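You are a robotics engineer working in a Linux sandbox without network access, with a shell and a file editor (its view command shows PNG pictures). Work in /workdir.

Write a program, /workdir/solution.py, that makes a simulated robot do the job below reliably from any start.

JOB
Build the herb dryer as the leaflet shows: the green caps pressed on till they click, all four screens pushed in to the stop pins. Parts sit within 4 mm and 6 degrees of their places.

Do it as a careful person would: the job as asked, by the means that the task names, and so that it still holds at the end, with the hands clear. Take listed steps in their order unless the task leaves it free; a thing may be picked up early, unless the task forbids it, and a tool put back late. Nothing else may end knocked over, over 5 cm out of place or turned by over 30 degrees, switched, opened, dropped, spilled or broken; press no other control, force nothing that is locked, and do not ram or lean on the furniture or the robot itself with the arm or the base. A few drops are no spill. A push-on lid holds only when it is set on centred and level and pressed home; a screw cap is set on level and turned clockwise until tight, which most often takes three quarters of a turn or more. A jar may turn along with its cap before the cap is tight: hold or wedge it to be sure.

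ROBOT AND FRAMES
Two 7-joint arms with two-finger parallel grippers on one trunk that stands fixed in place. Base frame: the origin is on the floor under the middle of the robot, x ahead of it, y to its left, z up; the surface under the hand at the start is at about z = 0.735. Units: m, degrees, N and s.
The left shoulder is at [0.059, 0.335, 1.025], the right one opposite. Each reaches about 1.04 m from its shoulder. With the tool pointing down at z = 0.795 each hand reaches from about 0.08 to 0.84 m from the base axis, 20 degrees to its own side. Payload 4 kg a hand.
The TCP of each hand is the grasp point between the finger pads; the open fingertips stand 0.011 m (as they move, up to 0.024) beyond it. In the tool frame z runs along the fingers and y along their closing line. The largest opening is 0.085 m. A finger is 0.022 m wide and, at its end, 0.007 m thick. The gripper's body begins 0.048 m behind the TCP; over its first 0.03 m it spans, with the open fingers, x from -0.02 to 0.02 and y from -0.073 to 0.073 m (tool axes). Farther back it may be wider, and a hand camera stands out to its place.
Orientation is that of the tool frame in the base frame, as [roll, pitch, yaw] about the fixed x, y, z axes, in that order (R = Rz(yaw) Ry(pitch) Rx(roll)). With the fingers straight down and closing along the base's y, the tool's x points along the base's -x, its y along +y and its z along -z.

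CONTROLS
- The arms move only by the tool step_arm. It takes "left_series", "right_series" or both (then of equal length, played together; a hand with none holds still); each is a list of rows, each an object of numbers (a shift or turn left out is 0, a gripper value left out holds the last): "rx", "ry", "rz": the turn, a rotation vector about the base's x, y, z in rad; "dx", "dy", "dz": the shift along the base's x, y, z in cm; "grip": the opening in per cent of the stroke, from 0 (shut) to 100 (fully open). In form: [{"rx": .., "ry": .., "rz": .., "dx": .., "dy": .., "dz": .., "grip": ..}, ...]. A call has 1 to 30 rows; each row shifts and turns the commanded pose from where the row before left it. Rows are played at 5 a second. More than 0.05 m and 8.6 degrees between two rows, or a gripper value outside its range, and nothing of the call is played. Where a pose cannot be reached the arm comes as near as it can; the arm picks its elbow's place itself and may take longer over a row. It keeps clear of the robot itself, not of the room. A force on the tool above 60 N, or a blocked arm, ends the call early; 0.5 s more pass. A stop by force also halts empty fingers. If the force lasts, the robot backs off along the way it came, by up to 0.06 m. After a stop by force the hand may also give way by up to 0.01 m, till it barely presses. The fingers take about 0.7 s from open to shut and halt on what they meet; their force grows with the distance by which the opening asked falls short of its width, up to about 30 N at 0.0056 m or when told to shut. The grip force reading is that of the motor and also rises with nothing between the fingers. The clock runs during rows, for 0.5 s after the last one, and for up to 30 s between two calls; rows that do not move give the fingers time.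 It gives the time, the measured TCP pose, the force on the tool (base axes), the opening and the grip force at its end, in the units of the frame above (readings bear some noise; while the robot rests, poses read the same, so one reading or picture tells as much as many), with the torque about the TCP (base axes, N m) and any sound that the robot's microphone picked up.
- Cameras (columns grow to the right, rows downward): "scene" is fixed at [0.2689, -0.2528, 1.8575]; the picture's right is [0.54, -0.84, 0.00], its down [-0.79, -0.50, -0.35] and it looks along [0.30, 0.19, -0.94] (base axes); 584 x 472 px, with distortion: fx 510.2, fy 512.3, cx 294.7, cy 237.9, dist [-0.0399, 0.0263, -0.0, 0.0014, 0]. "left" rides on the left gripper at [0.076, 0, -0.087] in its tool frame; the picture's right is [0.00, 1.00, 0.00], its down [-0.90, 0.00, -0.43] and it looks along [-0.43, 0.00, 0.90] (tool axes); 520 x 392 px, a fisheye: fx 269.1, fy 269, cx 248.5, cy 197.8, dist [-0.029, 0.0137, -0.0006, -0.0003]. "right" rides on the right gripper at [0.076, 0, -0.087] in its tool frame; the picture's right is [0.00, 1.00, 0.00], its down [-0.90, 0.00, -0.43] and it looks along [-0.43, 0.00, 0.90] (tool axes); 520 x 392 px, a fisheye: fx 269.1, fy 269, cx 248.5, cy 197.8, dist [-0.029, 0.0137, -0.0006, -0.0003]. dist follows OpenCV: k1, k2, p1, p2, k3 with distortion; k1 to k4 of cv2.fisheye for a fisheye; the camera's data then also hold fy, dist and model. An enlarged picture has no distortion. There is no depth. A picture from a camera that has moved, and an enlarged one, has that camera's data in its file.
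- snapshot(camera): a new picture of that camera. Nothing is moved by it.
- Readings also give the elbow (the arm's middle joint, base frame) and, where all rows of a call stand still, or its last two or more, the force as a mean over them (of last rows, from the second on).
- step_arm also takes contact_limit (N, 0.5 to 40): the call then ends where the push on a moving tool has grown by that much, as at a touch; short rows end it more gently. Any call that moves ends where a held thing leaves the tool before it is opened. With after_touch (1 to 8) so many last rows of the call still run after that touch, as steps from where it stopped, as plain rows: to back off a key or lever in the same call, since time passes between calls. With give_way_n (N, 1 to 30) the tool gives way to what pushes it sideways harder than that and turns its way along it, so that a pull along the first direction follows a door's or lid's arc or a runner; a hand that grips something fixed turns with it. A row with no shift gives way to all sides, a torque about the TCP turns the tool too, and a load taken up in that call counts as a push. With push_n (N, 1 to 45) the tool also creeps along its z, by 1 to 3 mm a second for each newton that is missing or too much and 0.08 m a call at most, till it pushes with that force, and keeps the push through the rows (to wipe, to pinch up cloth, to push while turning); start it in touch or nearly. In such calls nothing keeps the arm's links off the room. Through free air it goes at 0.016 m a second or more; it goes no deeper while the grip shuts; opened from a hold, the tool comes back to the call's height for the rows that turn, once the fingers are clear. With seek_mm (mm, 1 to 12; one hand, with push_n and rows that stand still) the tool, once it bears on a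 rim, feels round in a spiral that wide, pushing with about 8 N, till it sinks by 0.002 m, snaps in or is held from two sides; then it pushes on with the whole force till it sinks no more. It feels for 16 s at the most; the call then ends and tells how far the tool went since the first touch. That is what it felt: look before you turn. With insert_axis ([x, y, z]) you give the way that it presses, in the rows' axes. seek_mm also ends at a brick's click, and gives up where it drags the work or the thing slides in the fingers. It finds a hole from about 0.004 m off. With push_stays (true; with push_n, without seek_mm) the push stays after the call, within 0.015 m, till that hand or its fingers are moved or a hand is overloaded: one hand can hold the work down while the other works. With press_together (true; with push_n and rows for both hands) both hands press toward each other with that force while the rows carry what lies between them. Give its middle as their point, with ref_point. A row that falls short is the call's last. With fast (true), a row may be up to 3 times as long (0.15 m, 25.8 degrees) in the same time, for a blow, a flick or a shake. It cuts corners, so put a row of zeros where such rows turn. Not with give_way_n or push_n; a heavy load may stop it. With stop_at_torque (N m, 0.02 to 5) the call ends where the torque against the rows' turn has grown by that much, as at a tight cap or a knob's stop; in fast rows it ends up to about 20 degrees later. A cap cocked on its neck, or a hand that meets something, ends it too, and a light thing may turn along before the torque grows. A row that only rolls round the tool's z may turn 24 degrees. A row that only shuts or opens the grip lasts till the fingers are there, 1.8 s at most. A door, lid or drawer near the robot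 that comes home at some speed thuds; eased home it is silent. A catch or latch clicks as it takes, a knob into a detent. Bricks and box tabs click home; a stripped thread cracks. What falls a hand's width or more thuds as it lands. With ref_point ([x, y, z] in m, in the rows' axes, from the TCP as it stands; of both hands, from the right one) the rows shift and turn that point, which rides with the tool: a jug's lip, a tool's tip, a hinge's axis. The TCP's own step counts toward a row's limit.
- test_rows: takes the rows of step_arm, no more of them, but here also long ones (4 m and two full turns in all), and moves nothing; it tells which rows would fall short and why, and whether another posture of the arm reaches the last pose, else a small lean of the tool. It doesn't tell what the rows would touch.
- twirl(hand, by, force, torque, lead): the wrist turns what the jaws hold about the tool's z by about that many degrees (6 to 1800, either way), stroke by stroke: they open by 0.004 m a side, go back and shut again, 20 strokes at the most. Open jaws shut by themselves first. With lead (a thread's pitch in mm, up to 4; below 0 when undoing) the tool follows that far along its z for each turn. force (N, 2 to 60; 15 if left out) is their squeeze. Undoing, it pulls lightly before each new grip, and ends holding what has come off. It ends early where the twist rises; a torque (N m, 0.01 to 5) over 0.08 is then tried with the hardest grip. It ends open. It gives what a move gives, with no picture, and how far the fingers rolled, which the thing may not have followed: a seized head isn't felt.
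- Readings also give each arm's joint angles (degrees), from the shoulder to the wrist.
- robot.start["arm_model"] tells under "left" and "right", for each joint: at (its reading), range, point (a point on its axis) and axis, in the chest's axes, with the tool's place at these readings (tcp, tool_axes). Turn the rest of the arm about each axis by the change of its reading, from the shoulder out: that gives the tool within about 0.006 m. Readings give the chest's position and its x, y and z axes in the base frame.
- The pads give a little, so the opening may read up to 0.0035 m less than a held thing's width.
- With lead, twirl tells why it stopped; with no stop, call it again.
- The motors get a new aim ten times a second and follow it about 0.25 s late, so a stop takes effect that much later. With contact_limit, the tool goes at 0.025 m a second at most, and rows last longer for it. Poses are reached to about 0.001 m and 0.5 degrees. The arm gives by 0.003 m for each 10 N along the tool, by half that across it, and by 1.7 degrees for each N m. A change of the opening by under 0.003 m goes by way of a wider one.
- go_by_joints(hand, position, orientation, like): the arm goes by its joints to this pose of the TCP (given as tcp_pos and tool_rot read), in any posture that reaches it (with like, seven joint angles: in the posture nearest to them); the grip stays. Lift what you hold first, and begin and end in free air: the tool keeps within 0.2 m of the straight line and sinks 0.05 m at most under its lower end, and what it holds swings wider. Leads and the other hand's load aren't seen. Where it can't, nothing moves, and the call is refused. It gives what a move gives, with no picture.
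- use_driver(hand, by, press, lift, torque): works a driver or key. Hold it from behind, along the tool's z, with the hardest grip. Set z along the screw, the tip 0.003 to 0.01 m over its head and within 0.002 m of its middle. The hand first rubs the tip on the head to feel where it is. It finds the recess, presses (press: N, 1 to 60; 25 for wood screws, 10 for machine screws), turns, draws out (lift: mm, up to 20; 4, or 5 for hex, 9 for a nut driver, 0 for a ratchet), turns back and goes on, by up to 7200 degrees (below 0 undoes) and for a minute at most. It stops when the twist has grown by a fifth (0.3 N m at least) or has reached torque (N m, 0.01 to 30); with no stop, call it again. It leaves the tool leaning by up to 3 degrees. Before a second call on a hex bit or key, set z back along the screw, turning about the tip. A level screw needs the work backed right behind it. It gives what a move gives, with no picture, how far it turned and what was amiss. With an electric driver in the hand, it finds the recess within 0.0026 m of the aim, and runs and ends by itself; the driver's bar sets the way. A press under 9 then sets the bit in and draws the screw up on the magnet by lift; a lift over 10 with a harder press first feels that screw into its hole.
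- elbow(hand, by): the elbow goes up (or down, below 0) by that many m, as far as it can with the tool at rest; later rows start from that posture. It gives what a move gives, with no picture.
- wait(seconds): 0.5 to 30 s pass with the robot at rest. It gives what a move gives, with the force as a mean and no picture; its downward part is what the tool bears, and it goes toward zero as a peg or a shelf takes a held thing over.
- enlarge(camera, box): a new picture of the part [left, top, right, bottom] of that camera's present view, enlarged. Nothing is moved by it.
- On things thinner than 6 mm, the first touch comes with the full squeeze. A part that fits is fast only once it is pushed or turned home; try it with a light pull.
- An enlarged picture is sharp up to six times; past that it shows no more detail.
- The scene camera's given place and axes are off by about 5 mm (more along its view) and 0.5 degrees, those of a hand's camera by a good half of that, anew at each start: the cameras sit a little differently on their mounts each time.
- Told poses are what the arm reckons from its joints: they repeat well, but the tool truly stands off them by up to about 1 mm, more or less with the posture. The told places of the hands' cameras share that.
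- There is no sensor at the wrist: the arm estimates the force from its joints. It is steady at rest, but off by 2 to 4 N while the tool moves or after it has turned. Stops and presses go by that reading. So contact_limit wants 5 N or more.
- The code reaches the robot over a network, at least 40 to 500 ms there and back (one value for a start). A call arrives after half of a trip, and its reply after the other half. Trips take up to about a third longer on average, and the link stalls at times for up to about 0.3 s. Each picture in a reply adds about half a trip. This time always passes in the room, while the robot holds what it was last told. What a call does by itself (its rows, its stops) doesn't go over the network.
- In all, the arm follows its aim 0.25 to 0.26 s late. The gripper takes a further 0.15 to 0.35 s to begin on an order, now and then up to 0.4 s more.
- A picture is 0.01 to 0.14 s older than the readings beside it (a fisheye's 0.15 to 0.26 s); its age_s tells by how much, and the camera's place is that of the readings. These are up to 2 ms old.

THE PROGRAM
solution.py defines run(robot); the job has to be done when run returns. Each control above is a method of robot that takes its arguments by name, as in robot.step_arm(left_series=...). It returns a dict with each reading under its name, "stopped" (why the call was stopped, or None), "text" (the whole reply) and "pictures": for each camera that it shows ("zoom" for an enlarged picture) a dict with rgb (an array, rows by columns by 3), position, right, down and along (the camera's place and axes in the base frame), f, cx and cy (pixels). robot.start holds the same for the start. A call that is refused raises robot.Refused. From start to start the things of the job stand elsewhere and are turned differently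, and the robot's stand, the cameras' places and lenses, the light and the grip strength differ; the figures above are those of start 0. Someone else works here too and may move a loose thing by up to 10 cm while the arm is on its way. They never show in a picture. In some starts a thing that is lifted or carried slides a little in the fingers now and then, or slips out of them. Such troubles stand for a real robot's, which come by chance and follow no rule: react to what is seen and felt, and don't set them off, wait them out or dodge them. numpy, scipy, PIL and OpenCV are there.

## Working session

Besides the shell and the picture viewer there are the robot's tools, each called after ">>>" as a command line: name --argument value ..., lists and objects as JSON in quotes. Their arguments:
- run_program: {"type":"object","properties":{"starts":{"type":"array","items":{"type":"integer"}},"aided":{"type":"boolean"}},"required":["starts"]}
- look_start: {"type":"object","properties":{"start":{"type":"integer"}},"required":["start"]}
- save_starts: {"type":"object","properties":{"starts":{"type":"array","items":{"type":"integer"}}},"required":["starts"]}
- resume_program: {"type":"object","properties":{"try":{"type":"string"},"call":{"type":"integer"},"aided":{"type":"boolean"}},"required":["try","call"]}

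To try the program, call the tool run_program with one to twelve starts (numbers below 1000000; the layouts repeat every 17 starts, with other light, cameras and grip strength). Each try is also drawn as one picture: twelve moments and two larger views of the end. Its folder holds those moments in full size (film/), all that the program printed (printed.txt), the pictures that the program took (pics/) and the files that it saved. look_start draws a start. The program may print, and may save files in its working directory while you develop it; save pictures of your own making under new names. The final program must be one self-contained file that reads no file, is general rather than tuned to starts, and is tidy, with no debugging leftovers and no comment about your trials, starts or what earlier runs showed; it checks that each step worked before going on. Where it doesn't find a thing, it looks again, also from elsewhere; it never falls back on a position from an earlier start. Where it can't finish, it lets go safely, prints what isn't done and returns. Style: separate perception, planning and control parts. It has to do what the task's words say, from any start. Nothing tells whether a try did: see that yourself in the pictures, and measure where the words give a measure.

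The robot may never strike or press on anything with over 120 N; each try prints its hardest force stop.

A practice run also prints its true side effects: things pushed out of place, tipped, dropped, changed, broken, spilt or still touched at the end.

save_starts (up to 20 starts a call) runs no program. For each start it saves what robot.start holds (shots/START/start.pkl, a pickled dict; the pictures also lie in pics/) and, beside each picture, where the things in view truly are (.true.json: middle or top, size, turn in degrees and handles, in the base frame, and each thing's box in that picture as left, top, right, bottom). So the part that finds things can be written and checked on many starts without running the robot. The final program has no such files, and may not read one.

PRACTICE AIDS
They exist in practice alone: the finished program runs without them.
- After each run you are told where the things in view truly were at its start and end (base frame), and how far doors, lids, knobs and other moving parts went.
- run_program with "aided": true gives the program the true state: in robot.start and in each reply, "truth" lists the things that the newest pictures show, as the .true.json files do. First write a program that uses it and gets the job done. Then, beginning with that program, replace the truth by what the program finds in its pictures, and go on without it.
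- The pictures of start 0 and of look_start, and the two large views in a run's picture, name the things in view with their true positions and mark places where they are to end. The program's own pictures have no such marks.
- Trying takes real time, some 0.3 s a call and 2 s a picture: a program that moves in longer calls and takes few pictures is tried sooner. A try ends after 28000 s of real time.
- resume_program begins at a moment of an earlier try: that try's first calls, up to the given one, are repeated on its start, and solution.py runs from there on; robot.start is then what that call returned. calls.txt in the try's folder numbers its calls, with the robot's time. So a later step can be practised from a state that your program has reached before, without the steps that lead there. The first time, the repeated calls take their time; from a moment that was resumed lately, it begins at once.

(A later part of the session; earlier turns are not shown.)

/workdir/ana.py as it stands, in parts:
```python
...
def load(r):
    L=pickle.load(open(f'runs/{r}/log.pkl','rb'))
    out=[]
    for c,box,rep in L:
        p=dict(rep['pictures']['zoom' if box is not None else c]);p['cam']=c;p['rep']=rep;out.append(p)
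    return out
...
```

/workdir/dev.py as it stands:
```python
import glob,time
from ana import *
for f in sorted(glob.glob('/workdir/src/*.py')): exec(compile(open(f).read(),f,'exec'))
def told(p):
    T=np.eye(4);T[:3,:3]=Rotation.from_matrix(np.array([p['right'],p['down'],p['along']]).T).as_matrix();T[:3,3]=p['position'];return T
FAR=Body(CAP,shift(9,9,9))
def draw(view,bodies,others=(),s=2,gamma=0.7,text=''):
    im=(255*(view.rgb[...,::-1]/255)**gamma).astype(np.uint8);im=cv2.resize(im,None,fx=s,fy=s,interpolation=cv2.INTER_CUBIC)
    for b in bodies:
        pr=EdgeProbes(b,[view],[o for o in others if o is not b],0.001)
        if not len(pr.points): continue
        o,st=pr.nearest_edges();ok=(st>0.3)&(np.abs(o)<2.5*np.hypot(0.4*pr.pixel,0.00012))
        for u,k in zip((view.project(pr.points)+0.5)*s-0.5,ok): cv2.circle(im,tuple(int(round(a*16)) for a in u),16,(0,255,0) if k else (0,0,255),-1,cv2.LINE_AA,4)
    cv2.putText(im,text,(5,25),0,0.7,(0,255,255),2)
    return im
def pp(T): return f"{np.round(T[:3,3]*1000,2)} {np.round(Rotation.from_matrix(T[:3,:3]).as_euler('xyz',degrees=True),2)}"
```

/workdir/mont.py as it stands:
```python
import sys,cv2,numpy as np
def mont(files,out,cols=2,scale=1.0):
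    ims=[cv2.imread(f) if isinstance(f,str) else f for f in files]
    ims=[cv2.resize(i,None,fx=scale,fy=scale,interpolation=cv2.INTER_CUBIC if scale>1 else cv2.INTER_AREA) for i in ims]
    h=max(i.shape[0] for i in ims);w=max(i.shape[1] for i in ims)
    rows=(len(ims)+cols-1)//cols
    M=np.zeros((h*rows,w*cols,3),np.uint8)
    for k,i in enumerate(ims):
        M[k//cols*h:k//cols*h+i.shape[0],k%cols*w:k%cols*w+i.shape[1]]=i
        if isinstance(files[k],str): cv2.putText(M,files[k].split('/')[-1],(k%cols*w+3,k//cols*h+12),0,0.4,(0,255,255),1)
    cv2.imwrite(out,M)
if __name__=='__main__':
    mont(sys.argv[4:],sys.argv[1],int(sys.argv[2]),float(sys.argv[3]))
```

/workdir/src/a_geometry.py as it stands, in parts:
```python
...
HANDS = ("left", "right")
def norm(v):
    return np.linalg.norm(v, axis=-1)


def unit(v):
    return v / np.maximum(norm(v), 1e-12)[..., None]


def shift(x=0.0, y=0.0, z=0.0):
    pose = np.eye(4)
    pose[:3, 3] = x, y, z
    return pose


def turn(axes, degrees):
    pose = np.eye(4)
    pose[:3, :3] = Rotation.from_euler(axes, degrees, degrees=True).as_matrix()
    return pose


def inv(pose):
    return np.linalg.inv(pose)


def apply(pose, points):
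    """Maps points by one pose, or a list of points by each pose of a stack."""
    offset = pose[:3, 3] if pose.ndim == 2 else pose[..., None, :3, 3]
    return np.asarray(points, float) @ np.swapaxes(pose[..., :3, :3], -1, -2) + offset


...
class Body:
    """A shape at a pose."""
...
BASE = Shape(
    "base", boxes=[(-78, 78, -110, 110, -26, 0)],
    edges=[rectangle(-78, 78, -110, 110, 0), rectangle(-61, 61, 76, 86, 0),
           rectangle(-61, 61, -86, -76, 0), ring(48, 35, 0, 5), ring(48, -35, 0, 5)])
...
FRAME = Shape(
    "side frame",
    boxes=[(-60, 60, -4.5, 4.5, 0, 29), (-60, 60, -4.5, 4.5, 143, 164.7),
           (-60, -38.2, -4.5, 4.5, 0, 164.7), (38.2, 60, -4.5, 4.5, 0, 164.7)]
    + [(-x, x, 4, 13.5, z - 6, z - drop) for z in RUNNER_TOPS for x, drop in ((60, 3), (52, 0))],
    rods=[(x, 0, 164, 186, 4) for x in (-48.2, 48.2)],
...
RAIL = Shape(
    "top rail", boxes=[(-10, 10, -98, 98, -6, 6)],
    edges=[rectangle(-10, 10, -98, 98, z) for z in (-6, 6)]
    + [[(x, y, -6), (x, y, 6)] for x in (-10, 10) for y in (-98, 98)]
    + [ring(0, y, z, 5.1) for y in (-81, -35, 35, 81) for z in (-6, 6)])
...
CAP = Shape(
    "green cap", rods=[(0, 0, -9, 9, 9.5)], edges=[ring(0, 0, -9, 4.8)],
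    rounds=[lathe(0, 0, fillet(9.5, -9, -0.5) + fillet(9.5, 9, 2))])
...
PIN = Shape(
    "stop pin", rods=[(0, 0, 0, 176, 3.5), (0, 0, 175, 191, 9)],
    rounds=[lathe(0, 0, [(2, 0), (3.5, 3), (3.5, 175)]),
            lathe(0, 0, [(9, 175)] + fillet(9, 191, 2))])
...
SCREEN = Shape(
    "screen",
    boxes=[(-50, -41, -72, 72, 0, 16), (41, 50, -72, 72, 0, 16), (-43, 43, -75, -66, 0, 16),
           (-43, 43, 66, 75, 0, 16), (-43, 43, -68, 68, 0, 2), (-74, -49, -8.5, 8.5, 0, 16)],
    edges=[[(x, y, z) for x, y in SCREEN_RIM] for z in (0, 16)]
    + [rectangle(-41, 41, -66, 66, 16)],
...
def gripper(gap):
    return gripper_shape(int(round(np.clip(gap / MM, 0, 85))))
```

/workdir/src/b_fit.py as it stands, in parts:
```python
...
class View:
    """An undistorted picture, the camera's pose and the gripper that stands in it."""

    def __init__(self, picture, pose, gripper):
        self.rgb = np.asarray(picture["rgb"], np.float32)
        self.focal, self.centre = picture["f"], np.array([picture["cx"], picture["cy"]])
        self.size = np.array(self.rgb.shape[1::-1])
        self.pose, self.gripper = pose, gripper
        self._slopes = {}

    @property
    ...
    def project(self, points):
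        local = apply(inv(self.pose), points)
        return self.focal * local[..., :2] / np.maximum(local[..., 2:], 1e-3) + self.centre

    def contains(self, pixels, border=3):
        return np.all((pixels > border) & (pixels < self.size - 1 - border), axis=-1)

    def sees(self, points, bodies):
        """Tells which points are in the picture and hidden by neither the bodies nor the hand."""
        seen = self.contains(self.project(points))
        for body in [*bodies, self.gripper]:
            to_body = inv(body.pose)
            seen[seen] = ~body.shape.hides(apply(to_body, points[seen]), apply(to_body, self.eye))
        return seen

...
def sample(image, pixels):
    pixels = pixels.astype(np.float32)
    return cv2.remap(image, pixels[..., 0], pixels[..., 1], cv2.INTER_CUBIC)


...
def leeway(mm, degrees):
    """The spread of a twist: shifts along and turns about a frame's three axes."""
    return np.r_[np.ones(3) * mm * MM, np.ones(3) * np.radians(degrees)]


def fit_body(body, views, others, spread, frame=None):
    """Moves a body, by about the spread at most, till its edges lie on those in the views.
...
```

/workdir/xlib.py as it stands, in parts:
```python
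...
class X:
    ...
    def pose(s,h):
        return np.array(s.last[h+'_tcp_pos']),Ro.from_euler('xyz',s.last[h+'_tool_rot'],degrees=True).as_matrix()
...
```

```bash
cd /workdir && python3 - <<'EOF'
import re
s=open('src/b_fit.py').read()
s=s.replace('''    """An undistorted picture, the camera's pose and the gripper that stands in it."""
''','''    """A picture, the camera's pose and the gripper that stands in the picture."""
''').replace('''        self.size = np.array(self.rgb.shape[1::-1])
''','''        self.fisheye = picture["dist"] if picture.get("model") == "fisheye" else None
        self.size = np.array(self.rgb.shape[1::-1])
''').replace('''        local = apply(inv(self.pose), points)
        return self.focal * local[..., :2] / np.maximum(local[..., 2:], 1e-3) + self.centre
''','''        local = apply(inv(self.pose), points)
        if self.fisheye is None:
            return self.focal * local[..., :2] / np.maximum(local[..., 2:], 1e-3) + self.centre
        angle = np.arctan2(norm(local[..., :2]), local[..., 2])
        radius = angle * np.polyval([*self.fisheye[::-1], 1], np.minimum(angle, 1.3) ** 2)
        return self.focal * radius[..., None] * unit(local[..., :2]) + self.centre
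''')
open('src/b_fit.py','w').write(s)
EOF
cat >> dev.py <<'EOF'
import json
def truth_bodies(things):
    out=[]
    for t in things:
        c=np.array(t['centre']);P=shift(*c)@turn('z',t['yaw']+90);n=t['name']
        if n=='dryer base': b=Body(BASE,P@shift(0,0,0.013))
        elif n=='gauze screen': b=Body(SCREEN,P@shift(0.012,0,-0.008))
        elif n=='top rail': b=Body(RAIL,P@turn('y',-t['tilt']))
        elif n=='green cap': b=Body(CAP,P@turn('y',t['tilt']))
        elif n=='stop pin': b=Body(PIN,P@shift(0,0,-0.0955))
        elif n=='side frame': b=Body(FRAME,P@turn('z',180)@shift(0,-0.0067,-0.093)@turn('x',-1.28))
        else: continue
        b.tilt=t['tilt'];out.append(b)
    return out
def truth(s):
    T={}
    for c in ['scene','left','right']:
        for t in json.load(open(f'/workdir/shots/{s%17}/pics/000_{c}.true.json'))['things']: T[(t['name'],tuple(t['centre']))]=t
    return truth_bodies([T[k] for k in sorted(T)])
def start(s): return pickle.load(open(f'/workdir/shots/{s}/start.pkl','rb'))
def start_views(s):
    st=start(s)
    return [View(st['pictures'][h],told(st['pictures'][h]),Body(gripper(0.085),shift(*st[h+'_tcp_pos'])@turn('xyz',st[h+'_tool_rot']))) for h in HANDS]
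EOF
cat > t5.py <<'EOF'
from dev import *
import collections
D=collections.defaultdict(list)
for s in range(17):
    Bs=truth(s);B=Bs[0].pose
    if len(Bs)!=15: print(s,len(Bs),collections.Counter(b.shape.name for b in Bs))
    for v in start_views(s):
        f=fit_body(Bs[0],[v],Bs[1:],leeway((5,5,2),(0.3,0.3,1)));M=f.pose@inv(B)
        def col(P):
            P=P[v.sees(P+[0,0,0.001],Bs)]
            if not len(P): return np.zeros((0,3))
            c=np.log(sample(v.rgb,v.project(apply(M,P))[None])[0].clip(0)+4)
            return np.c_[c[:,0]-c[:,1],c[:,1]-c[:,2],c[:,1]]
        rg=np.random.default_rng(0)
        board=col(apply(B,rg.uniform([-.2,-.39,-.026],[.08,.39,-.026],(600,3))));ref=np.median(board,0)
        D['ref'].append(ref[None]);D['board'].append(board-ref)
        D['base'].append(col(apply(B,rg.uniform([-.07,-.07,0],[.04,.07,0],(100,3))))-ref)
        D['table'].append(col(apply(B,rg.uniform([.1,-.5,-.035],[.14,.5,-.035],(100,3))))-ref)
        D['floor'].append(col(apply(B,rg.uniform([-.33,-.5,-.035],[-.27,-.1,-.035],(100,3))))-ref)
        for b in Bs:
            if b.shape is SCREEN:
                D['rim'].append(col(apply(b.pose,[(x*.0455,y,.016) for x in(-1,1) for y in np.linspace(-.06,.06,7)]))-ref)
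                D['gauze'].append(col(apply(b.pose,rg.uniform([-.02,-.04,.003],[.02,.04,.003],(20,3))))-ref)
                D['handle'].append(col(apply(b.pose,[(-.062,0,.016)]))-ref)
            if b.shape is RAIL: D['rail'].append(col(apply(b.pose,[(0,y,.006) for y in(-.058,-.02,0,.02,.058)]))-ref)
            if b.shape is CAP and b.tilt==0: D['cap'].append(col(apply(b.pose,[(0,0,.009)]))-ref)
            if b.shape is PIN: D['head'].append(col(apply(b.pose,[(0,0,.191)]))-ref)
for k,v in D.items():
    v=np.vstack(v);print(f'{k:7s}',len(v),*[np.percentile(v[:,i],[3,25,50,75,97]).round(2) for i in range(3)])
EOF
python3 t5.py
```

```text
ref     34 [0.1  0.14 0.16 0.18 0.23] [0.23 0.29 0.32 0.34 0.4 ] [4.64 4.74 4.83 4.89 5.03]
board   16625 [-0.07 -0.03  0.    0.07  0.28] [-0.14 -0.06  0.    0.06  0.29] [-1.04 -0.26  0.    0.2   0.49]
base    3351 [0.03 0.1  0.17 0.25 0.29] [-0.15 -0.07  0.01  0.13  0.23] [-0.72 -0.44 -0.25 -0.09  0.06]
table   2287 [-0.26 -0.23 -0.22 -0.2  -0.06] [-0.28 -0.26 -0.24 -0.22 -0.14] [-0.26 -0.06  0.07  0.24  0.38]
floor   1477 [-0.16  0.3   0.42  0.49  0.54] [-0.31 -0.16 -0.09 -0.02  0.04] [-1.45 -0.32 -0.25 -0.15  0.13]
rim     1754 [-0.08  0.02  0.04  0.06  0.1 ] [0.01 0.14 0.2  0.26 0.32] [-0.2   0.11  0.22  0.42  0.58]
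gauze   2611 [-0.12 -0.06 -0.05 -0.04 -0.01] [-0.17 -0.11 -0.09 -0.06  0.  ] [-0.28 -0.07  0.05  0.2   0.37]
handle  120 [0.01 0.11 0.15 0.19 0.25] [-0.21 -0.08 -0.03  0.02  0.16] [-0.72 -0.6  -0.43 -0.13  0.14]
cap     78 [-0.82 -0.79 -0.7  -0.58 -0.25] [-0.09  0.09  0.15  0.24  0.28] [-0.55 -0.16 -0.04  0.26  0.39]
head    30 [0.21 0.58 0.78 0.91 0.95] [-0.27 -0.24 -0.15 -0.13 -0.06] [-0.86 -0.74 -0.63 -0.07  0.18]
rail    331 [-0.05  0.07  0.13  0.22  0.26] [-0.19 -0.11 -0.05  0.06  0.14] [-0.73 -0.44 -0.29 -0.05  0.17]
```

```bash
cd /workdir && cat > t6.py <<'EOF'
from dev import *
ims=[]
for s in (3,5,11,14):
    v=start_views(s)[1];Bs=truth(s)
    f=fit_body(Bs[0],[v],Bs[1:],leeway((5,5,2),(0.3,0.3,1)));print(f.support,pp(f.pose@inv(Bs[0].pose)))
    ims.append(draw(v,Bs,Bs,s=1,gamma=1))
    c=np.log(cv2.GaussianBlur(v.rgb,(0,0),0.8)+4);a=c[...,0]-c[...,1];b=c[...,1]-c[...,2]
    for m in (128+400*(a-0.45*b),300*b): ims.append(cv2.applyColorMap(m.clip(0,255).astype(np.uint8),cv2.COLORMAP_TURBO))
    print(v.rgb[100,100:400:40])
mont(ims,'pics/a.png',3,0.9)
EOF
python3 t6.py | head -9
```

```text
0.8923556942277691 [-2.49 -7.67  1.35] [-0.37 -0.06 -0.13]
[[176. 189. 182.]
 [ 58.  43.  26.]
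 [194. 174. 136.]
 [132. 105.  89.]
 [194. 176. 135.]
 [ 95.  72.  57.]
 [130.  91.  62.]
 [ 80.  53.  28.]]
```

View /workdir/pics/a.png

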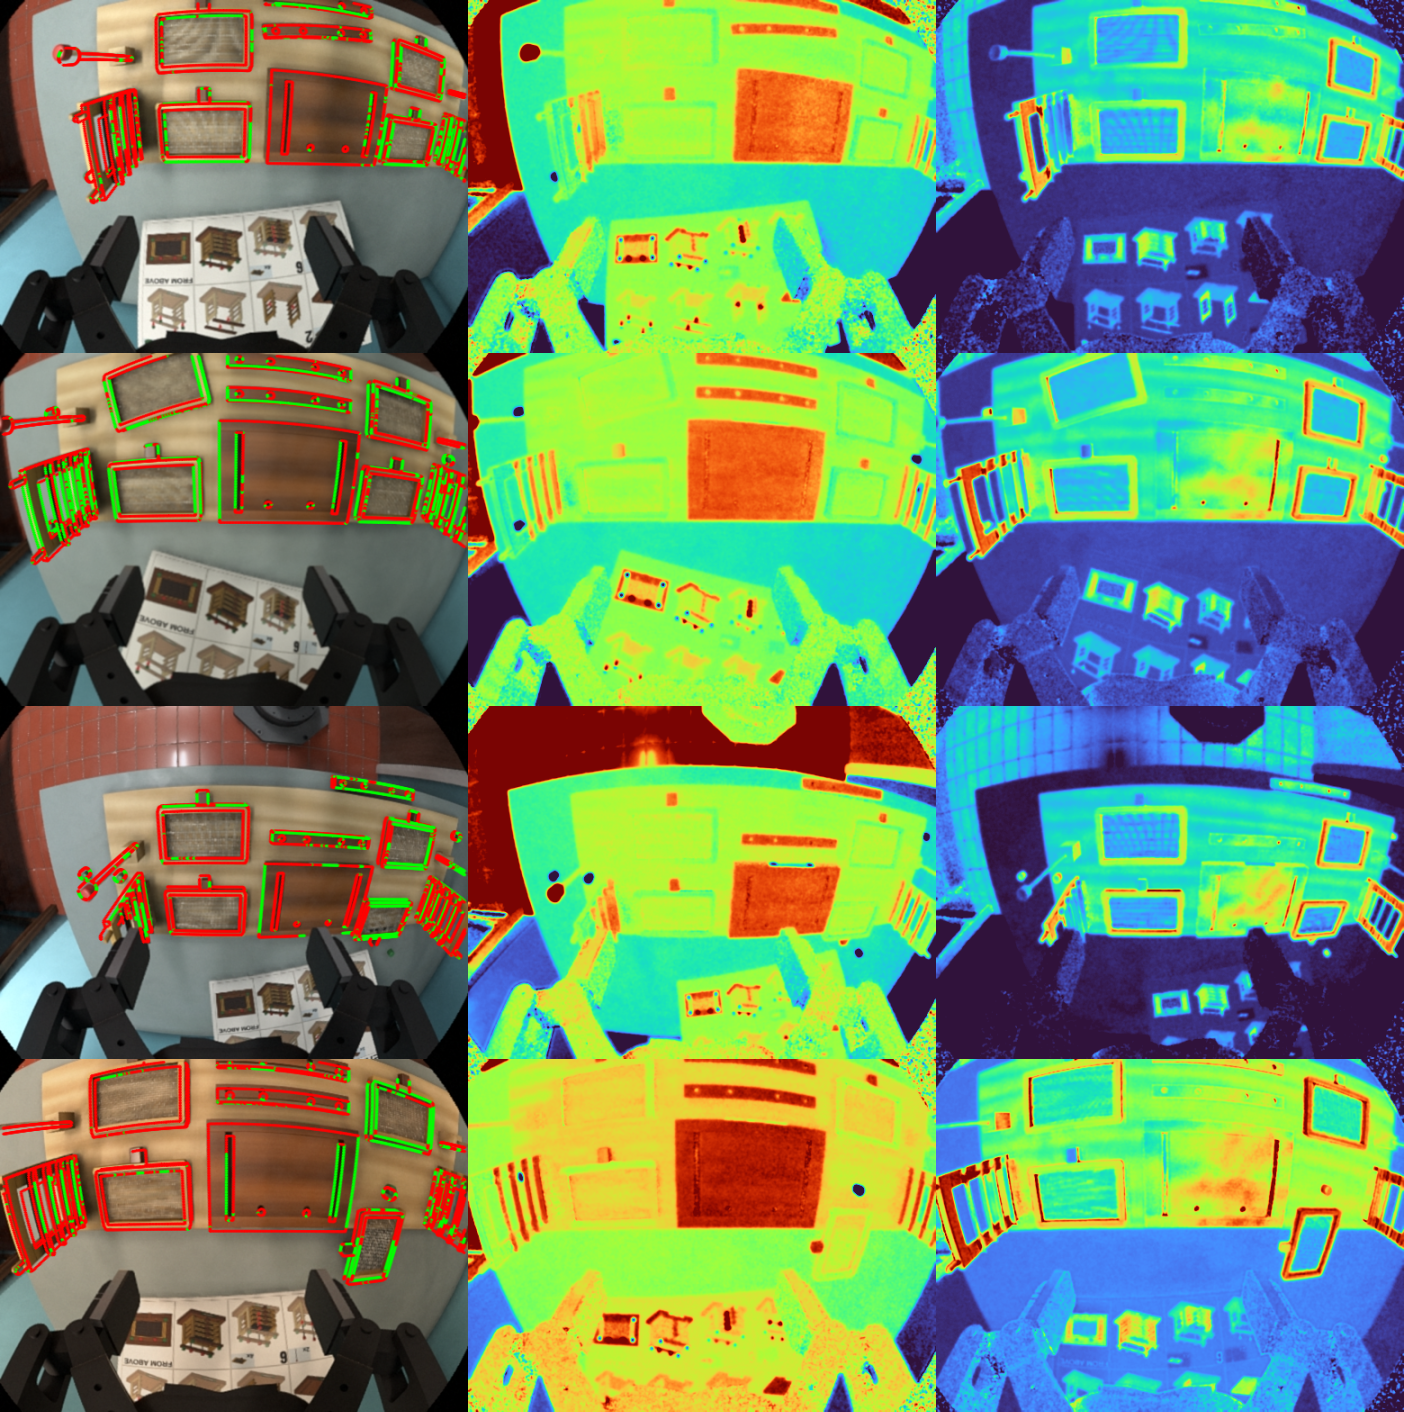

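```bash
cd /workdir && python3 mont.py pics/a.png 3 1.0 shots/0/pics/000_{scene,left,right}.png shots/16/pics/000_{scene,left,right}.png
```

```text
(no output)
```

View /workdir/pics/a.png

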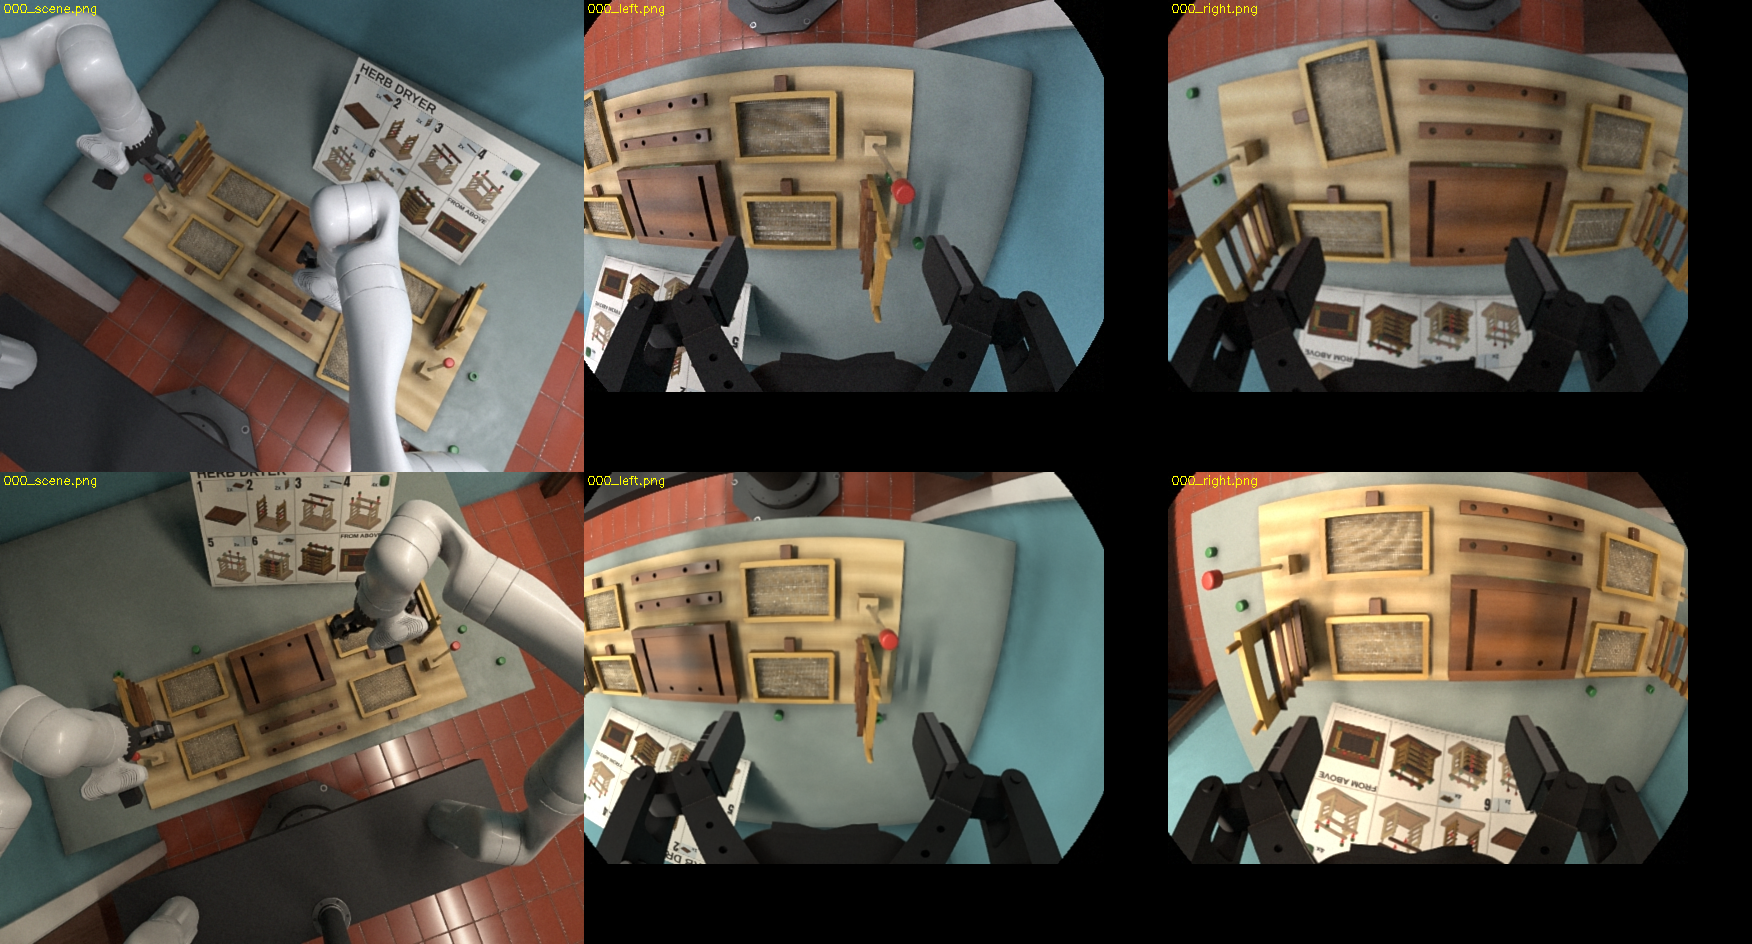

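```bash
cd /workdir && cat > t7.py <<'EOF'
from dev import *
st=start(0);p=st['pictures']['scene'];T=told(p)
K=np.array([[p['f'],0,p['cx']],[0,p['fy'],p['cy']],[0,0,1]])
uv=np.array([(312,168),(461,264),(540,161),(357,57)],float)
n=cv2.undistortPoints(uv[:,None],K,np.array(p['dist']))[:,0]
L=start_views(0)[0]
def res(x):
    P=shift(x[0],x[1],x[6])@turn('z',x[2])@turn('y',x[3]);W,H=x[4:6]
    C=apply(P,[(0,W/2,0),(0,-W/2,0),(0,-W/2,H),(0,W/2,H)]);l=apply(inv(T),C)
    return np.r_[((l[:,:2]/l[:,2:]-n)*510).ravel(),(L.project(C[1])-(21,256))*0.3,(x[6]-0.738)*200]
s=least_squares(res,[0.8,-0.1,0,25,0.36,0.28,0.738]);print(s.x,s.fun)
EOF
python3 t7.py
```

```text
[ 0.7905 -0.1716 -3.1809 30.3814  0.4213  0.2992  0.7388] [-0.282   0.2933  0.0473 -0.3795  0.041   0.302   0.1796 -0.1776  0.3966 -0.0257  0.1505]
```

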